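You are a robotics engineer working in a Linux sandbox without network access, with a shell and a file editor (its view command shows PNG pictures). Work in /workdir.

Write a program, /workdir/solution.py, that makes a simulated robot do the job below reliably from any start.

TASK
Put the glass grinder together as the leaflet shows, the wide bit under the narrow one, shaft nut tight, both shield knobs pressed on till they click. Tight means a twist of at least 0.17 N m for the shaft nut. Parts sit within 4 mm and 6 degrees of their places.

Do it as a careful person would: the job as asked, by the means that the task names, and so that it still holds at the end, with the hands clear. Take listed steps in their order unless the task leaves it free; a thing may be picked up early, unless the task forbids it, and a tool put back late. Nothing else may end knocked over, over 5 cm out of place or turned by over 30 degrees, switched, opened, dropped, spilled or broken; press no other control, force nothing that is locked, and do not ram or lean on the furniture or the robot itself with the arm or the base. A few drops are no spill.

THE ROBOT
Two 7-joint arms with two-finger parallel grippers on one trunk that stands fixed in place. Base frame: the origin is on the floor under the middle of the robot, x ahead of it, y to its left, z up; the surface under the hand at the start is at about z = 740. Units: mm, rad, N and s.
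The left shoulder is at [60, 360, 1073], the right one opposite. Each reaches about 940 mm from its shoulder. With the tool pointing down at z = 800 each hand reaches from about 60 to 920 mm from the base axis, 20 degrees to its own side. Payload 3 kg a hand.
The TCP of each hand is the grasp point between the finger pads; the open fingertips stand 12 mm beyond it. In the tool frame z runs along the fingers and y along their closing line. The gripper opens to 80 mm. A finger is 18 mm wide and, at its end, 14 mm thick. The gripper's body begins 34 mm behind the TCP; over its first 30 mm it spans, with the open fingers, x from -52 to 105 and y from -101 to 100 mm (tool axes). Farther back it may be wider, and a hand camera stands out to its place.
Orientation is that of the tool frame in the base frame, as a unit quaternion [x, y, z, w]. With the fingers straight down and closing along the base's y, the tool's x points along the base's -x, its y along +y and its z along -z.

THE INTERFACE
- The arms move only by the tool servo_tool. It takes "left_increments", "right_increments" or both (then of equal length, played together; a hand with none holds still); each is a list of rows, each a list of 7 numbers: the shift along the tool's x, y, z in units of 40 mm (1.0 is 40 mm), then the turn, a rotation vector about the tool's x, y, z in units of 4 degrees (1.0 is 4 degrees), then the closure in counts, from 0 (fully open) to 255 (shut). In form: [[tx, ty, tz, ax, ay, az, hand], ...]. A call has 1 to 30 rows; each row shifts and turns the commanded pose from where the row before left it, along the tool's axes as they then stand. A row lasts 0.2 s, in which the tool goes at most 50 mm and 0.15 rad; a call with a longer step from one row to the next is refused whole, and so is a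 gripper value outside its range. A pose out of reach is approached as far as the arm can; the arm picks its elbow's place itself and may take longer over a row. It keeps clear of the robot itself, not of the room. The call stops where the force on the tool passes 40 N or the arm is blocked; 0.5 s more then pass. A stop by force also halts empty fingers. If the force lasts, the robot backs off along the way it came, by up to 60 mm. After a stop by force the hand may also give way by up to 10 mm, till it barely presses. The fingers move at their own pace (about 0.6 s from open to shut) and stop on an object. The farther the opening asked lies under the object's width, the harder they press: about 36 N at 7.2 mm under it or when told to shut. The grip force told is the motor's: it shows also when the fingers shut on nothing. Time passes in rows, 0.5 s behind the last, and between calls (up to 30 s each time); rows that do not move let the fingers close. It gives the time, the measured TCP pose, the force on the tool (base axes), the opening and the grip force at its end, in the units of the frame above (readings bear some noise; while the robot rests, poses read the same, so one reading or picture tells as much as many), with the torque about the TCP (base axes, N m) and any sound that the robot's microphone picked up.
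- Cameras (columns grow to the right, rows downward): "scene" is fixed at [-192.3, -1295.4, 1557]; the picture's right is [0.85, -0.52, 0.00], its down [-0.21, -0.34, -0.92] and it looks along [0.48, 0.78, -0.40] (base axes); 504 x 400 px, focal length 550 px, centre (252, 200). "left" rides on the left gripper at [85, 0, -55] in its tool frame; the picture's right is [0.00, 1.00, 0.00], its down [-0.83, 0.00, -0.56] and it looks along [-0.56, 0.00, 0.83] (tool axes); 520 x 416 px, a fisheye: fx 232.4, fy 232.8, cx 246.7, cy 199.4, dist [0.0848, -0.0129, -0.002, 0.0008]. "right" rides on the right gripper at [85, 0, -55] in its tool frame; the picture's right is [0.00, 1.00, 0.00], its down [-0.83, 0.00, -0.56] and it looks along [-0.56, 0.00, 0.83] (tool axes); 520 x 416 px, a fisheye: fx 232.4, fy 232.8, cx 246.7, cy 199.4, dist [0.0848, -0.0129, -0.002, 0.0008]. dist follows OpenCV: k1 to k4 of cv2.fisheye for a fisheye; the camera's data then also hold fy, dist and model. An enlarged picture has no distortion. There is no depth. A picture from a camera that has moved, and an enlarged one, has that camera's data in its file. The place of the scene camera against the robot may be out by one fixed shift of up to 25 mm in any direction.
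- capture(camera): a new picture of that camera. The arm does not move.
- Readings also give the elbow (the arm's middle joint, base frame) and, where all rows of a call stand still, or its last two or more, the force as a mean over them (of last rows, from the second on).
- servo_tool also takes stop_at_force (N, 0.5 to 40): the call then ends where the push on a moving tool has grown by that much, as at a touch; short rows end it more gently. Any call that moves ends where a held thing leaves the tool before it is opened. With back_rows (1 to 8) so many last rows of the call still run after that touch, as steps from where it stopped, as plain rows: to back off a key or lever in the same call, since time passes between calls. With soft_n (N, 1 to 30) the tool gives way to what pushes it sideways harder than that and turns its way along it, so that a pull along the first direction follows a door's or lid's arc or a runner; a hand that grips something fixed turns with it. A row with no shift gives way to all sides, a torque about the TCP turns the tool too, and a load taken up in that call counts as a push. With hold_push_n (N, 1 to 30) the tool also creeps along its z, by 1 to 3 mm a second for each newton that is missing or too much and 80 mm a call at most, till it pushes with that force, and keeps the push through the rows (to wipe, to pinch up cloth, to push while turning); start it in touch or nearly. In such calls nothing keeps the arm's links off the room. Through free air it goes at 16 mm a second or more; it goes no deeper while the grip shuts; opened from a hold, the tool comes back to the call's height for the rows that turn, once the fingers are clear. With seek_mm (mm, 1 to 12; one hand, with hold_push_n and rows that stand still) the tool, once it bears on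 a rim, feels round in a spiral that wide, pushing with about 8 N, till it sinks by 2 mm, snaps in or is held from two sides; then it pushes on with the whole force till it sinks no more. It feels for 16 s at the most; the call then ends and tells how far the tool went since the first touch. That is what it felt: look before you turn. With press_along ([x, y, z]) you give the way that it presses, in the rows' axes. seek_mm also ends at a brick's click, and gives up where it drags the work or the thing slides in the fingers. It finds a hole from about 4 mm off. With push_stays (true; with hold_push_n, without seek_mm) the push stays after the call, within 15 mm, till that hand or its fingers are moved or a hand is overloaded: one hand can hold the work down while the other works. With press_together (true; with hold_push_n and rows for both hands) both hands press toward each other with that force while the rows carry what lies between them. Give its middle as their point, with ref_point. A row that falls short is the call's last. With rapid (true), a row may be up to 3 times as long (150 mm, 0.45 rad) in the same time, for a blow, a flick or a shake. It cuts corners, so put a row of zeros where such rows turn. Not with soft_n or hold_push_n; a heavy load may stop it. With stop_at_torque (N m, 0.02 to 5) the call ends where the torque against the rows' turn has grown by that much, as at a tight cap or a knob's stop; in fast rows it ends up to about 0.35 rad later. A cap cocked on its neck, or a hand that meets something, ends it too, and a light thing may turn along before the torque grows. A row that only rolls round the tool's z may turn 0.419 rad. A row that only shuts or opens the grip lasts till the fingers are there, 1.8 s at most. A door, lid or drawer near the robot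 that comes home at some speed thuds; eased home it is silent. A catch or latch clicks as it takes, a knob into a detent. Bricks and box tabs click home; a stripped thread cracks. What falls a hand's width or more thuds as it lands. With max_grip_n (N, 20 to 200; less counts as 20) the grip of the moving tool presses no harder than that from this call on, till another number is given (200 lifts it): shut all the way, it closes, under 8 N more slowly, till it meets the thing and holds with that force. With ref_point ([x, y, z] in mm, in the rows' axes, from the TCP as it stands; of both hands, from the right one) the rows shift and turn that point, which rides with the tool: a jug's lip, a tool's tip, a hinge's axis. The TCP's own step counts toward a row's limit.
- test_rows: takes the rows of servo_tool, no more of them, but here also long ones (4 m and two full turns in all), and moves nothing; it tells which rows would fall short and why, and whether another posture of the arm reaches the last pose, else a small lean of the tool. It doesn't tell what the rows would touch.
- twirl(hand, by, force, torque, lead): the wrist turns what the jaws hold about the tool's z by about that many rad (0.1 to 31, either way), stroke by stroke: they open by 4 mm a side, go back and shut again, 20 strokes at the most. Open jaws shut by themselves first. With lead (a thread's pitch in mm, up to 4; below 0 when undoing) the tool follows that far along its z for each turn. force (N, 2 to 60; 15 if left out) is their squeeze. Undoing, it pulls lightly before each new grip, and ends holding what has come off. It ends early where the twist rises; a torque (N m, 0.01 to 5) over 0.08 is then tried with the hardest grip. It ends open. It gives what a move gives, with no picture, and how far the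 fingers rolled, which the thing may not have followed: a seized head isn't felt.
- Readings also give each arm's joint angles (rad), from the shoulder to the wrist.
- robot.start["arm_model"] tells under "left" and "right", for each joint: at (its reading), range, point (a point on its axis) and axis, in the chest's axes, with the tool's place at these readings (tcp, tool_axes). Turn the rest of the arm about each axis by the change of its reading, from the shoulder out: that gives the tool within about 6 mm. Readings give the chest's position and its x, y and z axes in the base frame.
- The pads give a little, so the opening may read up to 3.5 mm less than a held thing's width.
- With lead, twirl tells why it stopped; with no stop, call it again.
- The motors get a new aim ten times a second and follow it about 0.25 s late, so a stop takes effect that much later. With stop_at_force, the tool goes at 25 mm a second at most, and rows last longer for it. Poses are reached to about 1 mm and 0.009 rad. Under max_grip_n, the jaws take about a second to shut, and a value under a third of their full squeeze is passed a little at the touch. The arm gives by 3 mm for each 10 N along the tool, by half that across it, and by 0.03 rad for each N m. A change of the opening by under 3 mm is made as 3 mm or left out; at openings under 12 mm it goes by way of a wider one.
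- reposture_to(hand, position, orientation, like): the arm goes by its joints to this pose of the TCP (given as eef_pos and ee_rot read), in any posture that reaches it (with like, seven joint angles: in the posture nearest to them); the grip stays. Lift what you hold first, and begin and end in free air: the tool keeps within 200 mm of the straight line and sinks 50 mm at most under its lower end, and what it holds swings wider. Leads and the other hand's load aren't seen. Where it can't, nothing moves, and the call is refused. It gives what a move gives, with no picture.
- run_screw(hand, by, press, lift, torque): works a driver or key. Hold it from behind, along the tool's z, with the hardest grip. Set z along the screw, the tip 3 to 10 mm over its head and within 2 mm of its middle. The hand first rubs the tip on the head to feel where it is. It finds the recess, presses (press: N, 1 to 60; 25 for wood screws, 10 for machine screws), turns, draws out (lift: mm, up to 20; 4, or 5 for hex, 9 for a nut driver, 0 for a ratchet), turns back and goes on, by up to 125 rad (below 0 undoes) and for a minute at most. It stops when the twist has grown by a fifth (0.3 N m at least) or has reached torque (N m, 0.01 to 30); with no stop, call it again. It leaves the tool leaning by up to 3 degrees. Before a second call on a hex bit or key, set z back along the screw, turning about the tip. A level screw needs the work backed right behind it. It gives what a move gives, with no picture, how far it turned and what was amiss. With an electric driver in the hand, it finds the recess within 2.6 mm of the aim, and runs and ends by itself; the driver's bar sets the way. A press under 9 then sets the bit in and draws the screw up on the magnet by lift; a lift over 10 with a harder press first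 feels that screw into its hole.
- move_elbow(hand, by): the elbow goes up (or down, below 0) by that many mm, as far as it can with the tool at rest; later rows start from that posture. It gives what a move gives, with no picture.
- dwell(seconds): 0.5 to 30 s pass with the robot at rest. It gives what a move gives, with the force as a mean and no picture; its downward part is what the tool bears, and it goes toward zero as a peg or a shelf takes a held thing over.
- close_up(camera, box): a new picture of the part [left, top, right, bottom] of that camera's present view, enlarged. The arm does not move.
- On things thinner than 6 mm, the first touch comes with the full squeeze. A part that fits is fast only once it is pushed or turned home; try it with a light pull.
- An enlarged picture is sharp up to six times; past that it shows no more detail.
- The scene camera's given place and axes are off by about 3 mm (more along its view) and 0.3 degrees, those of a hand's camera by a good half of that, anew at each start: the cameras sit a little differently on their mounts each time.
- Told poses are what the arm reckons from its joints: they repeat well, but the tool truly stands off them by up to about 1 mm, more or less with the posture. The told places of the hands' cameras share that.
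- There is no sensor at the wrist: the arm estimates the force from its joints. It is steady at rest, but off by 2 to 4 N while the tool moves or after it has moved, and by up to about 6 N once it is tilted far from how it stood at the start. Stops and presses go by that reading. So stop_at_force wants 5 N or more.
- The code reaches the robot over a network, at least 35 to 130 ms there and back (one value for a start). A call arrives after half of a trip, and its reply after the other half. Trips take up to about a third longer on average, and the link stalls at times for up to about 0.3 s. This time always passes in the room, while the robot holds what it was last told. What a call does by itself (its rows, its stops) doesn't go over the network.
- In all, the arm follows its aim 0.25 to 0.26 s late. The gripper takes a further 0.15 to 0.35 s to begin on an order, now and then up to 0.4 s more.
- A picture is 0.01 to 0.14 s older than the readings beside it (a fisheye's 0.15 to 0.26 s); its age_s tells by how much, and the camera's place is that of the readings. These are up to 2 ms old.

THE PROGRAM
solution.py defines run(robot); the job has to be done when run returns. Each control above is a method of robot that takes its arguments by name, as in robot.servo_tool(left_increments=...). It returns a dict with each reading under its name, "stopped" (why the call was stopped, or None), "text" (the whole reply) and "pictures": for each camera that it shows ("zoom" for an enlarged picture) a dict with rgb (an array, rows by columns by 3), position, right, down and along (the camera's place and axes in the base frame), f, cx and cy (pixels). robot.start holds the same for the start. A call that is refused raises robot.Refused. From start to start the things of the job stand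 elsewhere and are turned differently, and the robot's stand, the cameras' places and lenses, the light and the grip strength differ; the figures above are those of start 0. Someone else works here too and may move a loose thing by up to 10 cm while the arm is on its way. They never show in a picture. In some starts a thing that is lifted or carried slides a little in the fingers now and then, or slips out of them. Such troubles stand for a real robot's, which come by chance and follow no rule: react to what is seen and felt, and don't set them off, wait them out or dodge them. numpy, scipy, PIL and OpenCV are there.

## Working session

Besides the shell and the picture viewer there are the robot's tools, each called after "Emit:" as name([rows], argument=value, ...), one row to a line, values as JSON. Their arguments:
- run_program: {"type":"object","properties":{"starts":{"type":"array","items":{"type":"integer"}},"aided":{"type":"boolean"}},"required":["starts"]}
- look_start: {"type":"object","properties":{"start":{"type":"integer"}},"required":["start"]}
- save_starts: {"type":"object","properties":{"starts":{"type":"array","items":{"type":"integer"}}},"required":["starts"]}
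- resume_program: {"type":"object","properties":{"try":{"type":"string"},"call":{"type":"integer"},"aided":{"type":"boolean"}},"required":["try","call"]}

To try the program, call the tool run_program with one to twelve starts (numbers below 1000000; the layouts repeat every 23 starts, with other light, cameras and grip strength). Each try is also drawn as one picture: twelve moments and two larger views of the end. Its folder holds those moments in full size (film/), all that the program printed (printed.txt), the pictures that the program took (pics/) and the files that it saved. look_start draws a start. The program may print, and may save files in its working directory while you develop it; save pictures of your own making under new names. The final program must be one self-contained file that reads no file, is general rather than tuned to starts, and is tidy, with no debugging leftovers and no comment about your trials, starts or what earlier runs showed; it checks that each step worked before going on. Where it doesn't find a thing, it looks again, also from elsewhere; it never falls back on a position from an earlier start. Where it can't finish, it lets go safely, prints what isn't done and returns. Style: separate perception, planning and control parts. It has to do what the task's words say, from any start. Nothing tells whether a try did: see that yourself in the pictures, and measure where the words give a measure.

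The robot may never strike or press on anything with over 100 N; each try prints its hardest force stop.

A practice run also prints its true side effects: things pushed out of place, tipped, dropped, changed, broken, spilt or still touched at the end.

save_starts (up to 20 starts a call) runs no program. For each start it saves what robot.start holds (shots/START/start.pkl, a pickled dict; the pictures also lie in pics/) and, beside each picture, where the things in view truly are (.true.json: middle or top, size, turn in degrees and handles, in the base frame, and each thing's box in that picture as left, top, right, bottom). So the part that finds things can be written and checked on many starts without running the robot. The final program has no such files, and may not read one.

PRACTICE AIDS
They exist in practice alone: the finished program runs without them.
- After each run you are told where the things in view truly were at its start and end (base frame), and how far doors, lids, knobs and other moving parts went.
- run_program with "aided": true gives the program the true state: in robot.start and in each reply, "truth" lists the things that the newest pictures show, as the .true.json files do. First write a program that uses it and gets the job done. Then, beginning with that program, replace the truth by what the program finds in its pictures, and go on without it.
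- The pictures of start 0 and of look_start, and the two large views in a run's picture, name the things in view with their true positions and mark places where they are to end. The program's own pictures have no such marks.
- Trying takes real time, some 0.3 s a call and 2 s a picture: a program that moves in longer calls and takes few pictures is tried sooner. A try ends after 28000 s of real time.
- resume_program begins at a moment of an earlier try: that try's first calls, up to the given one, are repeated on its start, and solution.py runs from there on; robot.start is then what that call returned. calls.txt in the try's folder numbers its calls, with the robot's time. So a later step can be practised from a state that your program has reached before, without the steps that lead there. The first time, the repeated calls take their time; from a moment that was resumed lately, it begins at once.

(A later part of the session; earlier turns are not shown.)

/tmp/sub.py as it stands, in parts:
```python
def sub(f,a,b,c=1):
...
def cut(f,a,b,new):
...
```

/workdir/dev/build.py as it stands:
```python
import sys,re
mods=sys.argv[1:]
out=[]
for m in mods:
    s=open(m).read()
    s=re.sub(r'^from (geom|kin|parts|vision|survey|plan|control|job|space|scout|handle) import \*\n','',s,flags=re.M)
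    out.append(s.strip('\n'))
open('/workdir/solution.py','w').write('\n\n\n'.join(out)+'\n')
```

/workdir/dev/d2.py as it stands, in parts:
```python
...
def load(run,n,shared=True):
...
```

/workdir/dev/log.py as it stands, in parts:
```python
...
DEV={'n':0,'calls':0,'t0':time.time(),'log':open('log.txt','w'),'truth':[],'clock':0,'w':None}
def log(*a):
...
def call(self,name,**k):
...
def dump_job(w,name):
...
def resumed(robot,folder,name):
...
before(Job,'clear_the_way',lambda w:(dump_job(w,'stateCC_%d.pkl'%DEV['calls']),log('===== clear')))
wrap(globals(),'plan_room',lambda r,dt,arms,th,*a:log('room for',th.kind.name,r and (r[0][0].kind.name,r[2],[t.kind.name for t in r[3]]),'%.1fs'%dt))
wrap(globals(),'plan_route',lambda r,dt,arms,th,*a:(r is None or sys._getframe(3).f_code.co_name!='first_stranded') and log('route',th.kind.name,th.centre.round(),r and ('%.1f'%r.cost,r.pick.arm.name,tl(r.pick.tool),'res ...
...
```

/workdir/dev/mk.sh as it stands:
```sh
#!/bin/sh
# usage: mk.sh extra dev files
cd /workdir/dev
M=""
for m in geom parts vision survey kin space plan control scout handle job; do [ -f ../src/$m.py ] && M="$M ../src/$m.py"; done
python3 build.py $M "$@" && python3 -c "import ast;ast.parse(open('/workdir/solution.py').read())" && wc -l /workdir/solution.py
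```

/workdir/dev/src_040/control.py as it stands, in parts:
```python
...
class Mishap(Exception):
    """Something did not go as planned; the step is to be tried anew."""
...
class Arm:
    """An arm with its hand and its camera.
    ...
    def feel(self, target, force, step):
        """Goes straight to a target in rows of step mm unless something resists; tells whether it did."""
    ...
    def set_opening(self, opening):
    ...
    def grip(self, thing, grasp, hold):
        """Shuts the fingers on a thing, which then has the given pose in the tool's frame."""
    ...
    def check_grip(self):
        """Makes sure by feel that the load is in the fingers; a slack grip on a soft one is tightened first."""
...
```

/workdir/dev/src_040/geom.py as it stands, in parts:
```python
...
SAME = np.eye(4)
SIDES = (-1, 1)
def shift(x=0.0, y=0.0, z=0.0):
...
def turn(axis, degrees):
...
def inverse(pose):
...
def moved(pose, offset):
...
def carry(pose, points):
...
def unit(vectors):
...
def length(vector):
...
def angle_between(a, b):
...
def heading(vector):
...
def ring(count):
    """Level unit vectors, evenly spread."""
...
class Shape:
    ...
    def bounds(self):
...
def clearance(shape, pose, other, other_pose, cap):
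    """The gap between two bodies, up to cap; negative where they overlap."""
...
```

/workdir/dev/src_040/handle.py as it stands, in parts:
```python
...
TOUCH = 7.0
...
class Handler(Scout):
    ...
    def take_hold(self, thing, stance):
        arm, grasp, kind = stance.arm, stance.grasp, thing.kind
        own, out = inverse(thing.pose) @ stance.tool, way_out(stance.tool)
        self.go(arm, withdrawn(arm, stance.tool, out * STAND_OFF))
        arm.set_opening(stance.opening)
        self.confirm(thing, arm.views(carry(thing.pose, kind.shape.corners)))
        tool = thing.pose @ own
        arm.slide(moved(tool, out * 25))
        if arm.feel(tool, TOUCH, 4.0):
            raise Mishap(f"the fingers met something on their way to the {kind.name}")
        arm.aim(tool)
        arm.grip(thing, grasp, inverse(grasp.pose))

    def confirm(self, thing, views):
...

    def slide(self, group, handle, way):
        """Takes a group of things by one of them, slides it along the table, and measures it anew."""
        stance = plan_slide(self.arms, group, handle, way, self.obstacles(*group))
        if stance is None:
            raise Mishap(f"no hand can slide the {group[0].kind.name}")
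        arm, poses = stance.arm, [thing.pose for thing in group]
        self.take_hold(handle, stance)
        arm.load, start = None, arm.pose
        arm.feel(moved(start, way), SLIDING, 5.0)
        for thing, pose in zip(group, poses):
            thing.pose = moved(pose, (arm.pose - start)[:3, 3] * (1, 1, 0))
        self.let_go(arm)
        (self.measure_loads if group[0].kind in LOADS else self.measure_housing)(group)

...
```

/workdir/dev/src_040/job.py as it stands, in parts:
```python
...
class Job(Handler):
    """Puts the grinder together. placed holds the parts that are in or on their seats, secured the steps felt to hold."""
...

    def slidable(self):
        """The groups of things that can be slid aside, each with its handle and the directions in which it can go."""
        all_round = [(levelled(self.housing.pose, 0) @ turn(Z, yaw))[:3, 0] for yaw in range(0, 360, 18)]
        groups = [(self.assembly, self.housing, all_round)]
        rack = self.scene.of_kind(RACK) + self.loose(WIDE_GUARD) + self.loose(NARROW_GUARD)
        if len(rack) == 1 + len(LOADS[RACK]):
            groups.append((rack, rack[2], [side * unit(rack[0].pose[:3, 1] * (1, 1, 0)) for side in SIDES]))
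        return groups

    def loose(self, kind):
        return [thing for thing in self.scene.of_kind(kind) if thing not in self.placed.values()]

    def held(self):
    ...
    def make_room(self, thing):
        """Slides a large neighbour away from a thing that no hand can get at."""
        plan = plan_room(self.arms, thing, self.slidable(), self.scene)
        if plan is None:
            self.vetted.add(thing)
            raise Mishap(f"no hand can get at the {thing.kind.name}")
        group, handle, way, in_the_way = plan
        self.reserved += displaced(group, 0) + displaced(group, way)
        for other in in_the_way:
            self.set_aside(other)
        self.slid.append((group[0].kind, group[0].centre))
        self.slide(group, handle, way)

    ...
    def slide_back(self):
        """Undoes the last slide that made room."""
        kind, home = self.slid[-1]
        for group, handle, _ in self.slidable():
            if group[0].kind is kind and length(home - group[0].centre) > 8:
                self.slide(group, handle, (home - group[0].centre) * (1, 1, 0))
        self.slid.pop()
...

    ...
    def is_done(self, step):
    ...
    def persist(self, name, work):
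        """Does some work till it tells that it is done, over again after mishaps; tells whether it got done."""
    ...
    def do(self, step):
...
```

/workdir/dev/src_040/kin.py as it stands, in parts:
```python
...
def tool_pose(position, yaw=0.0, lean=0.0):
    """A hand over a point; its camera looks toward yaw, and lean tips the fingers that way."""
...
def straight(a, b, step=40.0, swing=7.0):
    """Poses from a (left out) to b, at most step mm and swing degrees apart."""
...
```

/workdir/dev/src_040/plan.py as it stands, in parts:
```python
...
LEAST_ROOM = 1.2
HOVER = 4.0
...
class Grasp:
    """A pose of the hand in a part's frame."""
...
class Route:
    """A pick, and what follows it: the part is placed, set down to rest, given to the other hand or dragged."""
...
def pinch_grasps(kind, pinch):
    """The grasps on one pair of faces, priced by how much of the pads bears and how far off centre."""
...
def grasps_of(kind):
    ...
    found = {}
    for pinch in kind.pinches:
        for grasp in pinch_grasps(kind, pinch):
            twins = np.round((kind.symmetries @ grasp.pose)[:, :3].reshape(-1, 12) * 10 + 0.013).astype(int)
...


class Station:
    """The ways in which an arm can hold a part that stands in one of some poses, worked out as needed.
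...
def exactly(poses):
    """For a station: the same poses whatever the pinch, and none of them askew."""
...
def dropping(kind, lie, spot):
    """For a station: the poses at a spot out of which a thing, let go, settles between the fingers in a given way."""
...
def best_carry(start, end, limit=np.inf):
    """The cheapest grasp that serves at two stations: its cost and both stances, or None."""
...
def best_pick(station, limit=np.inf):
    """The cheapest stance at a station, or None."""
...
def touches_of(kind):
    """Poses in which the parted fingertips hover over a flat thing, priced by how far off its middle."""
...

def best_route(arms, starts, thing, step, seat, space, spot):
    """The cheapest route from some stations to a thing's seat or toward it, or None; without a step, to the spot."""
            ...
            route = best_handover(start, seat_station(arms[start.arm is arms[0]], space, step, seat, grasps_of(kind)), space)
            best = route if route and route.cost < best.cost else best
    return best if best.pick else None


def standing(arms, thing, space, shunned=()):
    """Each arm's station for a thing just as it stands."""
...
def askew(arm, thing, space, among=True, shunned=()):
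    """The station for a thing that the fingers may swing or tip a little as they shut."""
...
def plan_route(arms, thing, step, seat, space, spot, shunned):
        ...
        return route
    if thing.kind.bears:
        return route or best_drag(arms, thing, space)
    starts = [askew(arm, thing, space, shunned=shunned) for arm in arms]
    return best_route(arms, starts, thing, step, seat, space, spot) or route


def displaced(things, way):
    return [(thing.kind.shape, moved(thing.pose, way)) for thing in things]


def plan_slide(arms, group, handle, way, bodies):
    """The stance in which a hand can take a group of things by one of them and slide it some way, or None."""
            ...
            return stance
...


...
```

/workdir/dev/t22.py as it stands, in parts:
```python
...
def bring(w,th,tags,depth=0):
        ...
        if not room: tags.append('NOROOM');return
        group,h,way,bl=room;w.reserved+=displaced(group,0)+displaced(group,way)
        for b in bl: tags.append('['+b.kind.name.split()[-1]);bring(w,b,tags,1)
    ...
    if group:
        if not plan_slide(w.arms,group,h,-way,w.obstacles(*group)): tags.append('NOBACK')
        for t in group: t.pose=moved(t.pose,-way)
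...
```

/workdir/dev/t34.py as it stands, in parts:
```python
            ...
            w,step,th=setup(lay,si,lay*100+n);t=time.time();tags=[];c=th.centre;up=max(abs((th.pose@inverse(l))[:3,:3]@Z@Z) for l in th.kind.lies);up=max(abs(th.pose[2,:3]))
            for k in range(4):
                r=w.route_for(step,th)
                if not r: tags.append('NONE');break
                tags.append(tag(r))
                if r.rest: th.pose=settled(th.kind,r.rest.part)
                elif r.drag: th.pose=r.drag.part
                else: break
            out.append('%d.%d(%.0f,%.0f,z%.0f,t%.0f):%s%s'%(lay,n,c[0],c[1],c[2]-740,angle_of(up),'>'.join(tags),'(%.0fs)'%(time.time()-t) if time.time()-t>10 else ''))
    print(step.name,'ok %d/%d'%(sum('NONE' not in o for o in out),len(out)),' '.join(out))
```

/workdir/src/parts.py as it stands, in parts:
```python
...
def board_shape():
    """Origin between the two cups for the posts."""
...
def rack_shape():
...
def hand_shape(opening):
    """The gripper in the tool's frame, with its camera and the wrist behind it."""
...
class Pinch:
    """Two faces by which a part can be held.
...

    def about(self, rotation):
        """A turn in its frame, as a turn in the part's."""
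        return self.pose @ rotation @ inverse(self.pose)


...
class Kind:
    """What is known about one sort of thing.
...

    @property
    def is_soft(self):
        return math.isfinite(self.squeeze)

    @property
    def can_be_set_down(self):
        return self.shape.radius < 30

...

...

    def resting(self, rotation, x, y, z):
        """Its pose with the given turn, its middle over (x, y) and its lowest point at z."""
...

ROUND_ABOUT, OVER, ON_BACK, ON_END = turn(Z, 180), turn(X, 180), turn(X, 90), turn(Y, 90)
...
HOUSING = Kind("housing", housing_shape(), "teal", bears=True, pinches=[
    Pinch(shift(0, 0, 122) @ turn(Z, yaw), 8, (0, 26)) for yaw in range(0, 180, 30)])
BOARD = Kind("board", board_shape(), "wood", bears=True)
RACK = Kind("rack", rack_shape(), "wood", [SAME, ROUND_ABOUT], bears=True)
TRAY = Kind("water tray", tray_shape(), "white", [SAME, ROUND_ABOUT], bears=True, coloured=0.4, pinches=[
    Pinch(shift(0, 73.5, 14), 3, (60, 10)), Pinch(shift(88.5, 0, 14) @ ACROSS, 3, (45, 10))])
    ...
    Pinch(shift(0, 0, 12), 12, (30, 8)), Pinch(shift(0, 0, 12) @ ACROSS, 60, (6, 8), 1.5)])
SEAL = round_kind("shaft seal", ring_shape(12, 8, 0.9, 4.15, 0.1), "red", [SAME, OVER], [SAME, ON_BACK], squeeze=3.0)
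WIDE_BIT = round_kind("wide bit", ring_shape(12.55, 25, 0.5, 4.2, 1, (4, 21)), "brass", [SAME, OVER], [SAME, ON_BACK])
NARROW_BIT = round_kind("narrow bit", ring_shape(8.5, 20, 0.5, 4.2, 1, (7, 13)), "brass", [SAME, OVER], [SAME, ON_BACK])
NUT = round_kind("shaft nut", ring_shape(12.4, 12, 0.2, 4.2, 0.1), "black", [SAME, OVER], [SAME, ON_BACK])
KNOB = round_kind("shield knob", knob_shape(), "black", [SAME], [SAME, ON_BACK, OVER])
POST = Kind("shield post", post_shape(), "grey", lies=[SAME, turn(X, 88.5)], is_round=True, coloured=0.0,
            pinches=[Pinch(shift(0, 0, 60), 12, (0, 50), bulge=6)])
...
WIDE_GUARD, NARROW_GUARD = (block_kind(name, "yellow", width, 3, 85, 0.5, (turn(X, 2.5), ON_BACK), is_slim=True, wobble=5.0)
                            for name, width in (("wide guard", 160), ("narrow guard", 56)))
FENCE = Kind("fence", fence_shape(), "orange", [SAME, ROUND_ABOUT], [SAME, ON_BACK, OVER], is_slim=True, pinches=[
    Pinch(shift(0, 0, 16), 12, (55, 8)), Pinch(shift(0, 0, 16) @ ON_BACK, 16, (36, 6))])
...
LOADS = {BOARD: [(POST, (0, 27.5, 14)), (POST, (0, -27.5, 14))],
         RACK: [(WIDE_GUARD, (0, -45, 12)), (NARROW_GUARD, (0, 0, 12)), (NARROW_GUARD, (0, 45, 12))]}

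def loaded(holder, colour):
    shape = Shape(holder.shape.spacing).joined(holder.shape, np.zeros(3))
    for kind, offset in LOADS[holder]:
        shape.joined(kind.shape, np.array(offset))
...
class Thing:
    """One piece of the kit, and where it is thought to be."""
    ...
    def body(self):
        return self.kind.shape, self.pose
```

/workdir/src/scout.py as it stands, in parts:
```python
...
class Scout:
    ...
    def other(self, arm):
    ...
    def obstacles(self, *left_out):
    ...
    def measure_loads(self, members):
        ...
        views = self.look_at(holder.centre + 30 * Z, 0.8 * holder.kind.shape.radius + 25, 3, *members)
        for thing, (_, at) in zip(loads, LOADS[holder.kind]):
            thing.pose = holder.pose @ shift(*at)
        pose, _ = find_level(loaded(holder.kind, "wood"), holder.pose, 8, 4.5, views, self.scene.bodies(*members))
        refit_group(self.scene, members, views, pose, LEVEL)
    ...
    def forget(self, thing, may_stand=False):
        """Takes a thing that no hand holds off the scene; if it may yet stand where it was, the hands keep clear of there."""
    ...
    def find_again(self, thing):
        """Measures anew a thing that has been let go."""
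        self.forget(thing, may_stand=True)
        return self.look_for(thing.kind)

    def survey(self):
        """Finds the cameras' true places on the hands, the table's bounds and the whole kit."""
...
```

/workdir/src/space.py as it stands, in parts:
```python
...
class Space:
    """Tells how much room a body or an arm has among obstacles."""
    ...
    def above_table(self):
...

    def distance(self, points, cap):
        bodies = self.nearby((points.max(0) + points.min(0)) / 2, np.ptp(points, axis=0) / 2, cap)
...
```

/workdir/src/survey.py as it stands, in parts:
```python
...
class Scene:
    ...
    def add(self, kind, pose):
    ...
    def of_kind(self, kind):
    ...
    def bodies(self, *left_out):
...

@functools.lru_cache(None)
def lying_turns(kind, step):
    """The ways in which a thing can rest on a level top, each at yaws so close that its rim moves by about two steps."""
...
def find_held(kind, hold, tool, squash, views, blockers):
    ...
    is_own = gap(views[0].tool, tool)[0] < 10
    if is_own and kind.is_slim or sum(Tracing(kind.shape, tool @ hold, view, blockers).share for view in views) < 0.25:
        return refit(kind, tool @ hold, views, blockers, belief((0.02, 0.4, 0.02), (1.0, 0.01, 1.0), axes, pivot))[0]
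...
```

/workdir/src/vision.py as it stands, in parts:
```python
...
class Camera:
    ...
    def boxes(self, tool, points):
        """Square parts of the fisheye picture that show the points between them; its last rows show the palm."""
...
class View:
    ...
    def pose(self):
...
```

```bash
cd /tmp; cp /workdir/dev/sub.py /tmp/ 2>/dev/null; cat > /tmp/ed.py <<'EOF'
from sub import *
P='src/parts.py'
sub(P,'"red", [SAME, OVER], [SAME, ON_BACK], squeeze','"red", [SAME, OVER], [SAME, ON_END], squeeze')
sub(P,'(4, 21)), "brass", [SAME, OVER], [SAME, ON_BACK])','(4, 21)), "brass", [SAME, OVER], [SAME, ON_END])')
sub(P,'(7, 13)), "brass", [SAME, OVER], [SAME, ON_BACK])','(7, 13)), "brass", [SAME, OVER], [SAME, ON_END])')
sub(P,'"black", [SAME, OVER], [SAME, ON_BACK])','"black", [SAME, OVER], [SAME, ON_END])')
sub(P,'[SAME], [SAME, ON_BACK, OVER])','[SAME], [SAME, ON_END, OVER])')
sub(P,'turn(X, 88.5)','turn(Y, 88.5)')
sub(P,'''BOARD = Kind("board", board_shape(), "wood", bears=True)
RACK = Kind("rack", rack_shape(), "wood", [SAME, ROUND_ABOUT], bears=True)
''','''BOARD = Kind("board", board_shape(), "wood", bears=True, pinches=[
    Pinch(shift(0, 108.8 + 28.75 * a, 19.5), 8, (20, 5.5)) for a in SIDES])
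RACK = Kind("rack", rack_shape(), "wood", [SAME, ROUND_ABOUT], bears=True, pinches=[
    Pinch(shift(0, slot, 20), 16, (42, 8)) for slot in (0, 45)])
''')
sub(P,'''

def loaded(holder, colour):''','''# The things that can be slid along the table, and by what they may be taken for that.
HANDLES = {HOUSING: [HOUSING, NUT, POST], BOARD: [BOARD], RACK: [RACK, NARROW_GUARD]}


def loaded(holder, colour):''')
sub(P,'''    def about(self, rotation):
        """A turn in its frame''','''    @property
    def is_thin(self):
        """Are its faces the mere edges of a plate?"""
        return 0 < self.half[0] < 2

    def about(self, rotation):
        """A turn in its frame''')
sub(P,'''    def resting(self, rotation, x, y, z):''','''    def lie_of(self, pose):
        """The way of resting that is nearest to a pose."""
        return max((lie @ twin for lie in self.lies for twin in self.symmetries), key=lambda lie: lie[2, :3] @ pose[2, :3])

    def resting(self, rotation, x, y, z):''')

L='src/plan.py'
sub(L,'''@functools.lru_cache(None)
def grasps_of(kind):''','''def tip_grasps(kind, pinch):
    """The grasps on a flat plate's edges: the fingertips are level with its top, and feel their way on from there."""
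    for along, lean in itertools.product(np.linspace(-0.8, 0.8, 7) * pinch.half[1], range(-45, 46, 15)):
        tool = turn(Y, 90 + lean)
        tip = max(carry(tool, [(9 * side, 0, 12) for side in SIDES]), key=lambda corner: corner[0])
        tool = pinch.pose @ moved(tool, (-pinch.half[0], 0, along) - tip * (1, 1, lean != 0))
        for roll in (SAME, ROUND_ABOUT):
            yield Grasp(kind, tool @ roll, pinch, 2.5 + abs(lean) / 30 + (along / 55) ** 2)


@functools.lru_cache(None)
def grasps_of(kind):''')
sub(L,'for grasp in pinch_grasps(kind, pinch):','for grasp in (tip_grasps if pinch.is_thin else pinch_grasps)(kind, pinch):')
cut(L,'@functools.lru_cache(None)\ndef touches_of','def best_route','''def touches_of(thing):
    """Poses in which the parted fingertips hover over a flat thing, priced by how far off its middle."""
    lie = thing.kind.lie_of(thing.pose)
    low, high = np.sort(carry(lie, np.array(thing.kind.shape.boxes[0])), axis=0)
    pinch, touches = Pinch(SAME, 16, (0, 0)), []
    places = itertools.product(*np.linspace(low + 12, high - 12, 5).T[:2], [high[2] + HOVER])
    for place, yaw, lean in itertools.product(places, range(0, 360, 15), (0, -20, -35, -46)):
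        tool = tool_pose(place, yaw, lean) @ shift(9, 0, -12)
        tips = carry(tool, [(-9, 24 * side, 12) for side in SIDES])[:, :2]
        if (tips > low[:2]).all() and (tips < high[:2]).all():
            touches.append(Grasp(thing.kind, inverse(lie) @ tool, pinch, length((place - (low + high) / 2)[:2]) / 60))
    return touches


def best_drag(arms, thing, space, goal):
    """The cheapest route on which a hand's fingertips draw a flat thing toward a goal, or None."""
    home, shape, touches = unit((goal - thing.centre) * (1, 1, 0)), thing.kind.shape, touches_of(thing)
    space = space.above_table()
    least, ends = min(8.0, space.room(shape, thing.pose, 8.0) - 1), []
    for swing in range(-80, 81, 10):
        poses = (moved(thing.pose, carry(turn(Z, swing), home) * far) for far in range(10, 151, 10))
        ends += list(itertools.takewhile(lambda pose: space.room(shape, pose, 8.0) >= least, poses))[2:]
    starts = [Station(arm, space, exactly(thing.pose[None]), touches) for arm in arms]
    for end in sorted(ends, key=lambda pose: length(carry(pose, shape.centre) - goal))[:60:4]:
        found = [found for start in starts if (found := best_carry(
            start, Station(start.arm, space, exactly(end[None]), touches, start.bounds < np.inf)))]
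        for cost, first, last in sorted(found, key=lambda found: found[0]):
            if space.lets_pass(hand_shape(first.opening), straight(first.tool, last.tool, 15.0), LEAST_ROOM):
                return Route(cost + 20, first, drag=last)
    return None


def best_rest(start, thing, space, spot, limit):
    """The cheapest route that sets a thing down at a spot, more upright than it was or else nearer; or None."""
    kind, best = thing.kind, None
    tilt = min(angle_between((thing.pose @ twin)[:3, 2], Z) for twin in kind.twins)
    most = tilt - 20 if length((thing.centre - spot)[:2]) < 60 else tilt + 20 if kind.can_be_set_down else np.inf
    for lie in kind.lies if kind.can_be_set_down else kind.lies[1:2]:
        its_tilt = min(angle_between((lie @ twin)[:3, 2], Z) for twin in kind.twins)
        detour = 2.0 + its_tilt / 15
        if (its_tilt < most or start.arm.load) and detour + start.bounds.min() < limit:
            end = Station(start.arm, space, dropping(kind, lie, spot), start.grasps, start.bounds < np.inf)
            found = best_carry(start, end, limit - detour)
            if found:
                limit = found[0] + detour
                best = Route(limit, found[1], rest=found[2])
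    return best


''')
sub(L,'''            best = route if route and route.cost < best.cost else best
    return best if best.pick else None
''','''            best = route if route and route.cost < best.cost else best
    for start in starts if not best.pick and kind in (FENCE, POST, NARROW_GUARD) else ():
        best = best_rest(start, thing, space, spot, best.cost) or best
    return best if best.pick else None
''')
cut(L,'''    if thing.kind.bears:
        return route or best_drag''','def displaced','''    if thing.kind.bears:
        shoulder = min((arm.kinematics.shoulder for arm in arms), key=lambda shoulder: length(shoulder - thing.centre))
        return route or best_drag(arms, thing, space, shoulder)
    starts = [askew(arm, thing, space, shunned=shunned) for arm in arms]
    route = best_route(arms, starts, thing, step, seat, space, spot) or route
    if not route and thing.kind is NARROW_GUARD and abs(thing.pose[2, 1]) > 0.95:
        return best_drag(arms, thing, space, spot)
    return route


''')
cut(L,'def plan_slide',None,'''def plan_slide(arms, group, way, bodies):
    """By which of its things, and in what stance, a hand can take a group and slide it some way; or None."""
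    for handle in (thing for thing in group if thing.kind in HANDLES[group[0].kind]):
        if handle.kind.wobble > 1 and abs(unit(way) @ handle.pose[:3, 1]) < 0.97:
            continue
        rest = [thing for thing in group if thing is not handle]
        starts, ends = (standing(arms, Thing(handle.kind, moved(handle.pose, offset)), Space(bodies + displaced(rest, offset)))
                        for offset in (0 * way, way))
        found = [found for pair in zip(starts, ends) if (found := best_carry(*pair))]
        for _, stance, _ in sorted(found, key=lambda found: found[0]):
            if Space(bodies).lets_pass(hand_shape(stance.opening), straight(stance.tool, moved(stance.tool, way), 15.0), 3.0):
                return handle, stance
    return None


def free_slides(group, direction, small, firm):
    """The ways in one direction by which a group can be slid, each with the small things that it would run into."""
    least, in_the_way = min(firm.room(*member.body, 6.0) for member in group) - 1, set()
    for far in range(15, 226, 15):
        there = Space(displaced(group, direction * far))
        if min(firm.room(*body, 6.0) for body in there.bodies) < least:
            break
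        in_the_way |= {other for other in small if other not in group and there.room(*other.body, 3.0) < 3}
        if far >= 30:
            yield direction * far, list(in_the_way)


def plan_room(arms, thing, groups, scene):
    """The least slide of a neighbouring group after which a hand can pick a thing, or None.

    It returns the group, the way, and the small things that have to be taken out of that way first.
    """
    small, options = [other for other in scene.things if other.kind.can_be_set_down and other is not thing], []
    likely = [askew(arm, thing, Space(scene.fixtures)).bounds + [grasp.cost for grasp in grasps_of(thing.kind)] < 6 for arm in arms]

    def helps(group, way, in_the_way):
        space = Space(scene.fixtures + scene.bodies(thing, *group, *in_the_way) + displaced(group, way - 12 * unit(way)))
        return any(best_pick(askew(arm, thing, space, among), 7.5) for arm, among in zip(arms, likely))

    for group in groups:
        if clearance(*thing.body, *group[0].body, 150.0) < 150 and helps(group, -1000 * Z, small):
            firm = Space(scene.fixtures + scene.bodies(*small, *group)).above_table()
            for direction in carry(turn(Z, heading(group[0].pose[:3, 0])), ring(20)):
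                slides = list(free_slides(group, direction, small, firm))
                options += [(group, *slide) for slide in slides] if slides and helps(group, *slides[-1]) else []
    for group, way, in_the_way in sorted(options, key=lambda option: length(option[1]) + 80 * len(option[2])):
        if helps(group, way, in_the_way) and plan_slide(arms, group, way, scene.fixtures + scene.bodies(*group, *in_the_way)):
            return group, way, in_the_way
    return None
''')
sub('src/space.py','''    def distance(self, points, cap):''','''    def lets_pass(self, shape, poses, margin):
        return all(self.room(shape, pose, margin, margin) >= margin for pose in poses)

    def distance(self, points, cap):''')
H='src/handle.py'
sub(H,'''        arm.grip(thing, grasp, inverse(grasp.pose))
''','''        hold = inverse(grasp.pose)
        if grasp.pinch.is_thin:
            arm.feel(moved(tool, -Z * 5.5), TOUCH, 1.0)
            hold = inverse(arm.pose) @ tool @ hold
        arm.grip(thing, grasp, hold)
''')
sub(H,'''    def slide(self, group, handle, way):''','''    def slide(self, group, way):''')
sub(H,'''        stance = plan_slide(self.arms, group, handle, way, self.obstacles(*group))
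''','''        handle, stance = plan_slide(self.arms, group, way, self.obstacles(*group)) or (None, None)
''')
sub('src/scout.py','''        for thing, (_, at) in zip(loads, LOADS[holder.kind]):
            thing.pose = holder.pose @ shift(*at)
''','')
sub('src/survey.py','if is_own and kind.is_slim or sum(','is_edge_on = is_own and kind.is_slim and abs(hold[1, 0]) < 0.5\n    if is_edge_on or sum(')
J='src/job.py'
cut(J,'    def slidable(self):','    def loose(self','''    def slidable(self):
        """The groups of things that can be slid aside: the assembly, and each holder with what stands on it."""
        groups = [self.assembly]
        for holder in self.scene.of_kind(BOARD) + self.scene.of_kind(RACK):
            groups.append([holder] + [thing for thing in self.scene.things if holder.carries(thing)])
        return groups

''')
sub(J,'''            self.vetted.add(thing)
            raise Mishap(f"no hand can get at the {thing.kind.name}")
        group, handle, way, in_the_way = plan''','''            self.forget(thing, may_stand=True)
            raise Mishap(f"no hand can get at the {thing.kind.name}")
        group, way, in_the_way = plan''')
sub(J,'self.slide(group, handle, way)','self.slide(group, way)')
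sub(J,'for group, handle, _ in self.slidable():','for group in self.slidable():')
sub(J,'self.slide(group, handle, (home','self.slide(group, (home')
sub(P,'''        return self.kind.shape, self.pose
''','''        return self.kind.shape, self.pose

    def carries(self, other):
        """Does another thing rest on its base, and not on the table?"""
        low, high = self.kind.shape.boxes[0]
        middle = carry(inverse(self.pose), other.centre)[:2]
        lowest = carry(inverse(self.pose) @ other.pose, other.kind.shape.corners)[:, 2].min()
        return (middle > low[:2]).all() and (middle < high[:2]).all() and abs(lowest - high[2]) < 5
''')
EOF
python3 /tmp/ed.py; cd /workdir/dev; sed -n 108,116p ../src/geom.py; python3 - <<'EOF'
import re
s=open('t22.py').read()
s=s.replace("group,h,way,bl=room","group,way,bl=room").replace("plan_slide(w.arms,group,h,-way","plan_slide(w.arms,group,-way")
open('t22.py','w').write(s)
s=open('t34.py').read()
s=s.replace("if not r: tags.append('NONE');break","""if not r:
                    room=plan_room(w.arms,th,w.slidable(),w.scene)
                    if not room or k==4: tags.append('NONE');break
                    tags.append('%s%s%d'%(room[0][0].kind.name,room[1][:2].round().astype(int).tolist(),len(room[2])))
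                    for t_ in room[0]: t_.pose=moved(t_.pose,room[1])
                    for t_ in room[2]: w.scene.things.remove(t_)
                    continue""").replace("for k in range(4):\n                r=","for k in range(5):\n                r=").replace("                else: break\n            out","                else: break\n            else: tags.append('NONE')\n            out")
open('t34.py','w').write(s)
s=open('log.py').read()
s=s.replace("r and (r[0][0].kind.name,r[2],[t.kind.name for t in r[3]])","r and (r[0][0].kind.name,r[1],[t.kind.name for t in r[2]])")
open('log.py','w').write(s)
EOF
export OMP_NUM_THREADS=1 OPENBLAS_NUM_THREADS=1; (timeout 550 python3 t34.py 16 3 0 1 2 3 > /tmp/a.txt 2>&1 &  timeout 550 python3 t34.py 11 3 0 1 2 3 > /tmp/b.txt 2>&1; wait); cat /tmp/a.txt /tmp/b.txt
```

```text
def ring(count):
    """Level unit vectors, evenly spread."""
    angles = (np.arange(count) + 0.5) * 2 * math.pi / count
    return np.stack([np.cos(angles), np.sin(angles), 0 * angles], 1)


class Shape:
shield knob ok 12/12 0.0(643,82,z7,t0):board[-5, -30]0>lr15>r5(40s) 0.1(634,97,z78,t0):r3 0.2(589,56,z10,t0):lr11>l5(16s) 1.0(642,86,z78,t45):l2 1.1(610,100,z10,t0):lr11>r5(12s) 1.2(573,9,z7,t0):l1 2.0(682,108,z7,t0):rr15>l5 2.1(721,59,z7,t0):board[-14, 27]0>lr15>l5(74s) 2.2(690,46,z22,t0):l2 3.0(529,145,z10,t0):rr12>l5(20s) 3.1(479,64,z7,t0):rr13>l5 3.2(549,101,z7,t0):lr13>r5
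narrow guard ok 12/12 0.0(782,-8,z2,t0):rh7 0.1(825,-50,z25,t23):lh7 0.2(735,52,z2,t0):rd22>housing[-74, 13]0>lh6(18s) 1.0(814,-121,z9,t5):rd21>rh7 1.1(820,-125,z2,t0):rd22>rh8 1.2(815,-32,z2,t0):housing[9, 59]0>rh7(15s) 2.0(795,29,z2,t0):l12 2.1(707,101,z14,t17):ld21>rh7 2.2(819,72,z22,t20):l9 3.0(778,46,z11,t16):lh6 3.1(745,129,z2,t0):lh8 3.2(765,15,z2,t0):lh8
```

```bash
cd /workdir/dev; sed -i 's/carry(turn(Z, heading(group\[0\].pose\[:3, 0\])), ring(20))/carry(turn(Z, heading(group[0].pose[:3, 0]) - 9), ring(20))/' ../src/plan.py; export OMP_NUM_THREADS=1 OPENBLAS_NUM_THREADS=1; (timeout 550 python3 t34.py 13 3 0 1 2 3 > /tmp/a.txt 2>&1 &  timeout 550 python3 t34.py 9 3 0 1 2 3 > /tmp/b.txt 2>&1; wait); cat /tmp/a.txt /tmp/b.txt
```

```text
shield post ok 12/12 0.0(656,20,z21,t2):rh5 0.1(692,-37,z21,t2):l6 0.2(690,71,z8,t2):housing[-85, 29]0>l5(28s) 1.0(744,-130,z27,t13):rh5 1.1(675,25,z76,t2):l6 1.2(784,-129,z8,t2):board[-18, 24]0>rh5(20s) 2.0(700,-39,z28,t27):l3 2.1(642,102,z8,t2):housing[86, 26]0>rh6(34s) 2.2(654,-59,z22,t2):l5 3.0(641,49,z22,t2):r5 3.1(629,-66,z22,t2):l5 3.2(646,18,z22,t2):lh5
fence ok 12/12 0.0(684,93,z90,t33):l2 0.1(664,110,z106,t23):rh5 0.2(684,19,z21,t0):rh7 1.0(727,-4,z20,t21):housing[43, 14]0>rh6(21s) 1.1(682,93,z105,t0):rh5 1.2(700,-9,z15,t39):housing[45, 0]0>rh8(17s) 2.0(690,-49,z27,t0):rh6 2.1(700,-155,z19,t0):r3 2.2(712,-50,z20,t38):lh9 3.0(567,30,z20,t0):lh5 3.1(529,-92,z26,t0):rh6 3.2(582,1,z26,t0):rh6
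```

```bash
cd /workdir/dev; cat > e10.py <<'EOF'
RESUME=None
STEPS=None
DROPS=[11]
RANDOM_DROPS=0
RNG=np.random.default_rng(int(time.time()*1000)%100000)
_follow=Arm.follow
def follow(self,legs):
    if self.load and DEV.get('drop') and sys._getframe(1).f_code.co_name=='travel':
        DEV['drop']=False;poses=sum(legs,[]);d=RNG.uniform(30,170)
        k=next((k for k,p in enumerate(poses) if length((p-self.pose)[:2,3])>d),len(poses)-1)
        _follow(self,[poses[:k+1]]);log('INJECTED DROP',self.load.kind.name,self.load.centre)
        w=self.opening;self.set_opening(min(80,w+14));self.link.call('dwell',seconds=1.0);self.set_opening(0);self.check_grip()
    _follow(self,legs)
Arm.follow=follow
def run(robot):
    try:
        w=resumed(robot,*RESUME) if RESUME else Job(robot)
        if not RESUME: w.persist('survey',w.survey)
        if STEPS is None and (not RESUME or w.at=='CC'): w.persist('clear',w.clear_the_way)
        drops=DROPS+list(RNG.choice([k for k in range(18) if k not in DROPS+[10]],RANDOM_DROPS,replace=False));log('drops',drops)
        for k,step in enumerate(w.steps):
            if STEPS is not None and k not in STEPS: continue
            DEV['drop']=k in drops and not w.is_done(step);DEV['mish']=0;DEV['most']=7
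            try: ok=w.do(step)
            except Exception:
                log(traceback.format_exc()[-900:]);ok=False
                if time.time()-DEV['t0']>DEV.get('cap',5000): break
            DEV['mish']=0
            if not ok:
                log('FAILED',step.name);print('FAILED',k,step.name);dump_job(w,'failed%02d_%d.pkl'%(k,DEV['calls']));w.lost.clear();w.slid=[]
                if w.held(): w.persist('leave',w.leave);w.lost.clear()
        DEV['t0']+=200
        w.persist('leave',w.leave)
        log('not done:',[s.name for s in w.steps if not w.is_done(s)]);dump_job(w,'end.pkl')
    except Exception: log(traceback.format_exc());print('EXC',traceback.format_exc()[-300:])
    log('END cpu %.0f real %.0f mem %d'%(time.process_time(),time.time()-DEV['t0'],resource.getrusage(0).ru_maxrss/1000))
EOF
sed 's/^STEPS=None/STEPS=[11,12,13]/; s/^DROPS=.*/DROPS=[11,12,13]/' e10.py > /tmp/e.py; ./mk.sh log.py /tmp/e.py; python3 und.py
```

```text
3257 /workdir/solution.py
unused globals ['_mi', 'rel']
unused methods []
unknown self attrs []
```

Emit:
run_program(starts=[9,16,2], aided=true)

```text
start 9: the program ran to its end; ended at 1063 s after 573 calls; force stops 0; side effects: none; picture: runs/041_start9/film.png
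truly, at the start (base frame, mm): grinder housing middle [654.0, 295.0, 815.0], turned -90.0 degrees; water tray middle [544.0, 540.0, 755.0], turned -178.0 degrees; work grid middle [714.0, 560.0, 748.0], turned 14.0 degrees; work grid middle [892.0, 617.0, 748.0], turned -5.0 degrees; shaft seal middle [785.0, 248.0, 744.0], turned -106.0 degrees; wide grinding bit middle [533.0, -1.0, 766.0], turned -113.0 degrees; narrow grinding bit middle [796.0, 167.0, 750.0], turned -94.0 degrees; wick sponge middle [510.0, -141.0, 761.0], turned 31.0 degrees; filler block middle [518.0, 287.0, 752.0], turned 78.0 degrees; straight fence middle [498.0, 137.0, 760.0], turned -14.0 degrees; wide splash guard middle [848.0, -100.0, 794.0], turned 9.0 degrees; narrow splash guard middle [834.0, -11.0, 794.0], turned 9.0 degrees; shield post middle [636.0, 5.0, 818.0], turned -88.0 degrees; narrow splash guard middle [841.0, -55.0, 794.0], turned 9.0 degrees; shield post middle [638.0, -50.0, 818.0], turned -88.0 degrees; eye shield middle [673.0, 774.0, 750.0], turned 161.0 degrees
truly, at the end (base frame, mm): grinder housing middle [654.0, 295.0, 815.0], turned -90.0 degrees; water tray middle [544.0, 540.0, 755.0], turned -178.0 degrees; work grid middle [714.0, 560.0, 748.0], turned 14.0 degrees; work grid middle [892.0, 617.0, 748.0], turned -5.0 degrees; shaft seal middle [785.0, 248.0, 744.0], turned -106.0 degrees; wide grinding bit middle [532.0, 1.0, 766.0], turned -113.0 degrees; narrow grinding bit middle [796.0, 167.0, 750.0], turned -94.0 degrees; wick sponge middle [510.0, -141.0, 761.0], turned 31.0 degrees; filler block middle [518.0, 287.0, 752.0], turned 78.0 degrees; straight fence middle [484.0, 140.0, 759.0], turned -11.0 degrees; wide splash guard middle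 [848.0, -99.0, 794.0], turned 9.0 degrees; narrow splash guard middle [700.0, 193.0, 852.0], turned -180.0 degrees; shield post middle [649.0, 402.0, 874.0], turned -88.0 degrees; narrow splash guard middle [698.0, 398.0, 852.0], turned -180.0 degrees; shield post middle [635.0, -47.0, 818.0], turned -88.0 degrees; eye shield middle [673.0, 774.0, 750.0], turned 161.0 degrees
narrow guard: the narrow guard is not in the fingers
narrow guard: the narrow guard is not in the fingers
shield post: the shield post is not where it was
shield post: the shield post is not in the fingers

start 16: the program ran to its end; ended at 2518 s after 1435 calls; force stops 0; side effects: none; picture: runs/041_start16/film.png
truly, at the start (base frame, mm): grinder housing middle [622.0, 182.0, 815.0], turned -89.0 degrees; water tray middle [503.0, 450.0, 755.0], turned -136.0 degrees; work grid middle [735.0, 459.0, 748.0], turned -156.0 degrees; work grid middle [902.0, 557.0, 748.0], turned 36.0 degrees; shaft seal middle [781.0, -267.0, 744.0], turned -63.0 degrees; wide grinding bit middle [495.0, -218.0, 752.0], turned -22.0 degrees; narrow grinding bit middle [735.0, 34.0, 750.0], turned 78.0 degrees; wick sponge middle [495.0, 139.0, 761.0], turned -45.0 degrees; filler block middle [901.0, -148.0, 752.0], turned 81.0 degrees; straight fence middle [649.0, -283.0, 752.0], turned 109.0 degrees; wide splash guard middle [815.0, -183.0, 794.0], turned 0.0 degrees; narrow splash guard middle [815.0, -93.0, 794.0], turned 0.0 degrees; shield post middle [659.0, -128.0, 818.0], turned -89.0 degrees; narrow splash guard middle [815.0, -138.0, 794.0], turned 0.0 degrees; shield post middle [661.0, -183.0, 818.0], turned -89.0 degrees; eye shield middle [643.0, 696.0, 750.0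], turned -160.0 degrees
truly, at the end (base frame, mm): grinder housing middle [622.0, 182.0, 815.0], turned -89.0 degrees; water tray middle [503.0, 450.0, 755.0], turned -136.0 degrees; work grid middle [735.0, 459.0, 748.0], turned -156.0 degrees; work grid middle [902.0, 557.0, 748.0], turned 36.0 degrees; shaft seal middle [781.0, -267.0, 744.0], turned -63.0 degrees; wide grinding bit middle [495.0, -218.0, 752.0], turned -22.0 degrees; narrow grinding bit middle [720.0, 33.0, 750.0], turned 84.0 degrees; wick sponge middle [495.0, 139.0, 761.0], turned -45.0 degrees; filler block middle [901.0, -148.0, 752.0], turned 81.0 degrees; straight fence middle [649.0, -283.0, 752.0], turned 109.0 degrees; wide splash guard middle [815.0, -183.0, 794.0], turned 0.0 degrees; narrow splash guard middle [774.0, 15.0, 741.0], turned 15.0 degrees; shield post middle [697.0, 3.0, 758.0], turned 66.0 degrees; narrow splash guard middle [666.0, 286.0, 852.0], turned 0.0 degrees; shield post middle [616.0, 289.0, 874.0], turned 63.0 degrees; eye shield middle [643.0, 696.0, 750.0], turned -160.0 degrees
narrow guard: the narrow guard is not in the fingers
narrow guard: no hand can get at the narrow guard
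narrow guard: the narrow guard is not in the fingers
narrow guard: the narrow guard is nowhere to be seen
narrow guard: the narrow guard is nowhere to be seen
narrow guard: the narrow guard is nowhere to be seen
narrow guard: the narrow guard is nowhere to be seen
narrow guard: the narrow guard is nowhere to be seen
narrow guard: the narrow guard is nowhere to be seen
FAILED 12 narrow guard
shield post: the shield post is not in the fingers

start 2: the program ran to its end; ended at 1075 s after 593 calls; force stops 0; side effects: none; picture: runs/041_start2/film.png
truly, at the start (base frame, mm): grinder housing middle [649.0, 250.0, 815.0], turned -91.0 degrees; water tray middle [533.0, 495.0, 755.0], turned -26.0 degrees; work grid middle [717.0, 532.0, 748.0], turned 6.0 degrees; work grid middle [897.0, 616.0, 748.0], turned 120.0 degrees; shaft seal middle [800.0, 170.0, 744.0], turned -42.0 degrees; wide grinding bit middle [486.0, 219.0, 752.0], turned 160.0 degrees; narrow grinding bit middle [591.0, 96.0, 748.0], turned 4.0 degrees; wick sponge middle [486.0, -147.0, 761.0], turned 61.0 degrees; filler block middle [729.0, -166.0, 752.0], turned -36.0 degrees; straight fence middle [733.0, -209.0, 752.0], turned 179.0 degrees; wide splash guard middle [897.0, -128.0, 794.0], turned -4.0 degrees; narrow splash guard middle [903.0, -38.0, 794.0], turned -4.0 degrees; shield post middle [675.0, -80.0, 818.0], turned -90.0 degrees; narrow splash guard middle [900.0, -83.0, 794.0], turned -4.0 degrees; shield post middle [675.0, -135.0, 818.0], turned -90.0 degrees; eye shield middle [659.0, 722.0, 750.0], turned -29.0 degrees
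truly, at the end (base frame, mm): grinder housing middle [649.0, 250.0, 815.0], turned -91.0 degrees; water tray middle [533.0, 495.0, 755.0], turned -26.0 degrees; work grid middle [717.0, 532.0, 748.0], turned 6.0 degrees; work grid middle [897.0, 616.0, 748.0], turned 120.0 degrees; shaft seal middle [800.0, 170.0, 744.0], turned -42.0 degrees; wide grinding bit middle [486.0, 219.0, 752.0], turned 160.0 degrees; narrow grinding bit middle [591.0, 96.0, 748.0], turned 4.0 degrees; wick sponge middle [486.0, -147.0, 761.0], turned 61.0 degrees; filler block middle [729.0, -166.0, 752.0], turned -36.0 degrees; straight fence middle [733.0, -209.0, 752.0], turned 179.0 degrees; wide splash guard middle [912.0, -131.0, 794.0], turned 5.0 degrees; narrow splash guard middle [696.0, 356.0, 852.0], turned -1.0 degrees; shield post middle [713.0, -69.0, 758.0], turned 51.0 degrees; narrow splash guard middle [692.0, 141.0, 852.0], turned -1.0 degrees; shield post middle [646.0, 357.0, 874.0], turned -43.0 degrees; eye shield middle [659.0, 722.0, 750.0], turned -29.0 degrees
narrow guard: the narrow guard is not in the fingers
narrow guard: the narrow guard is not in the fingers
shield post: the shield post is not in the fingers
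```

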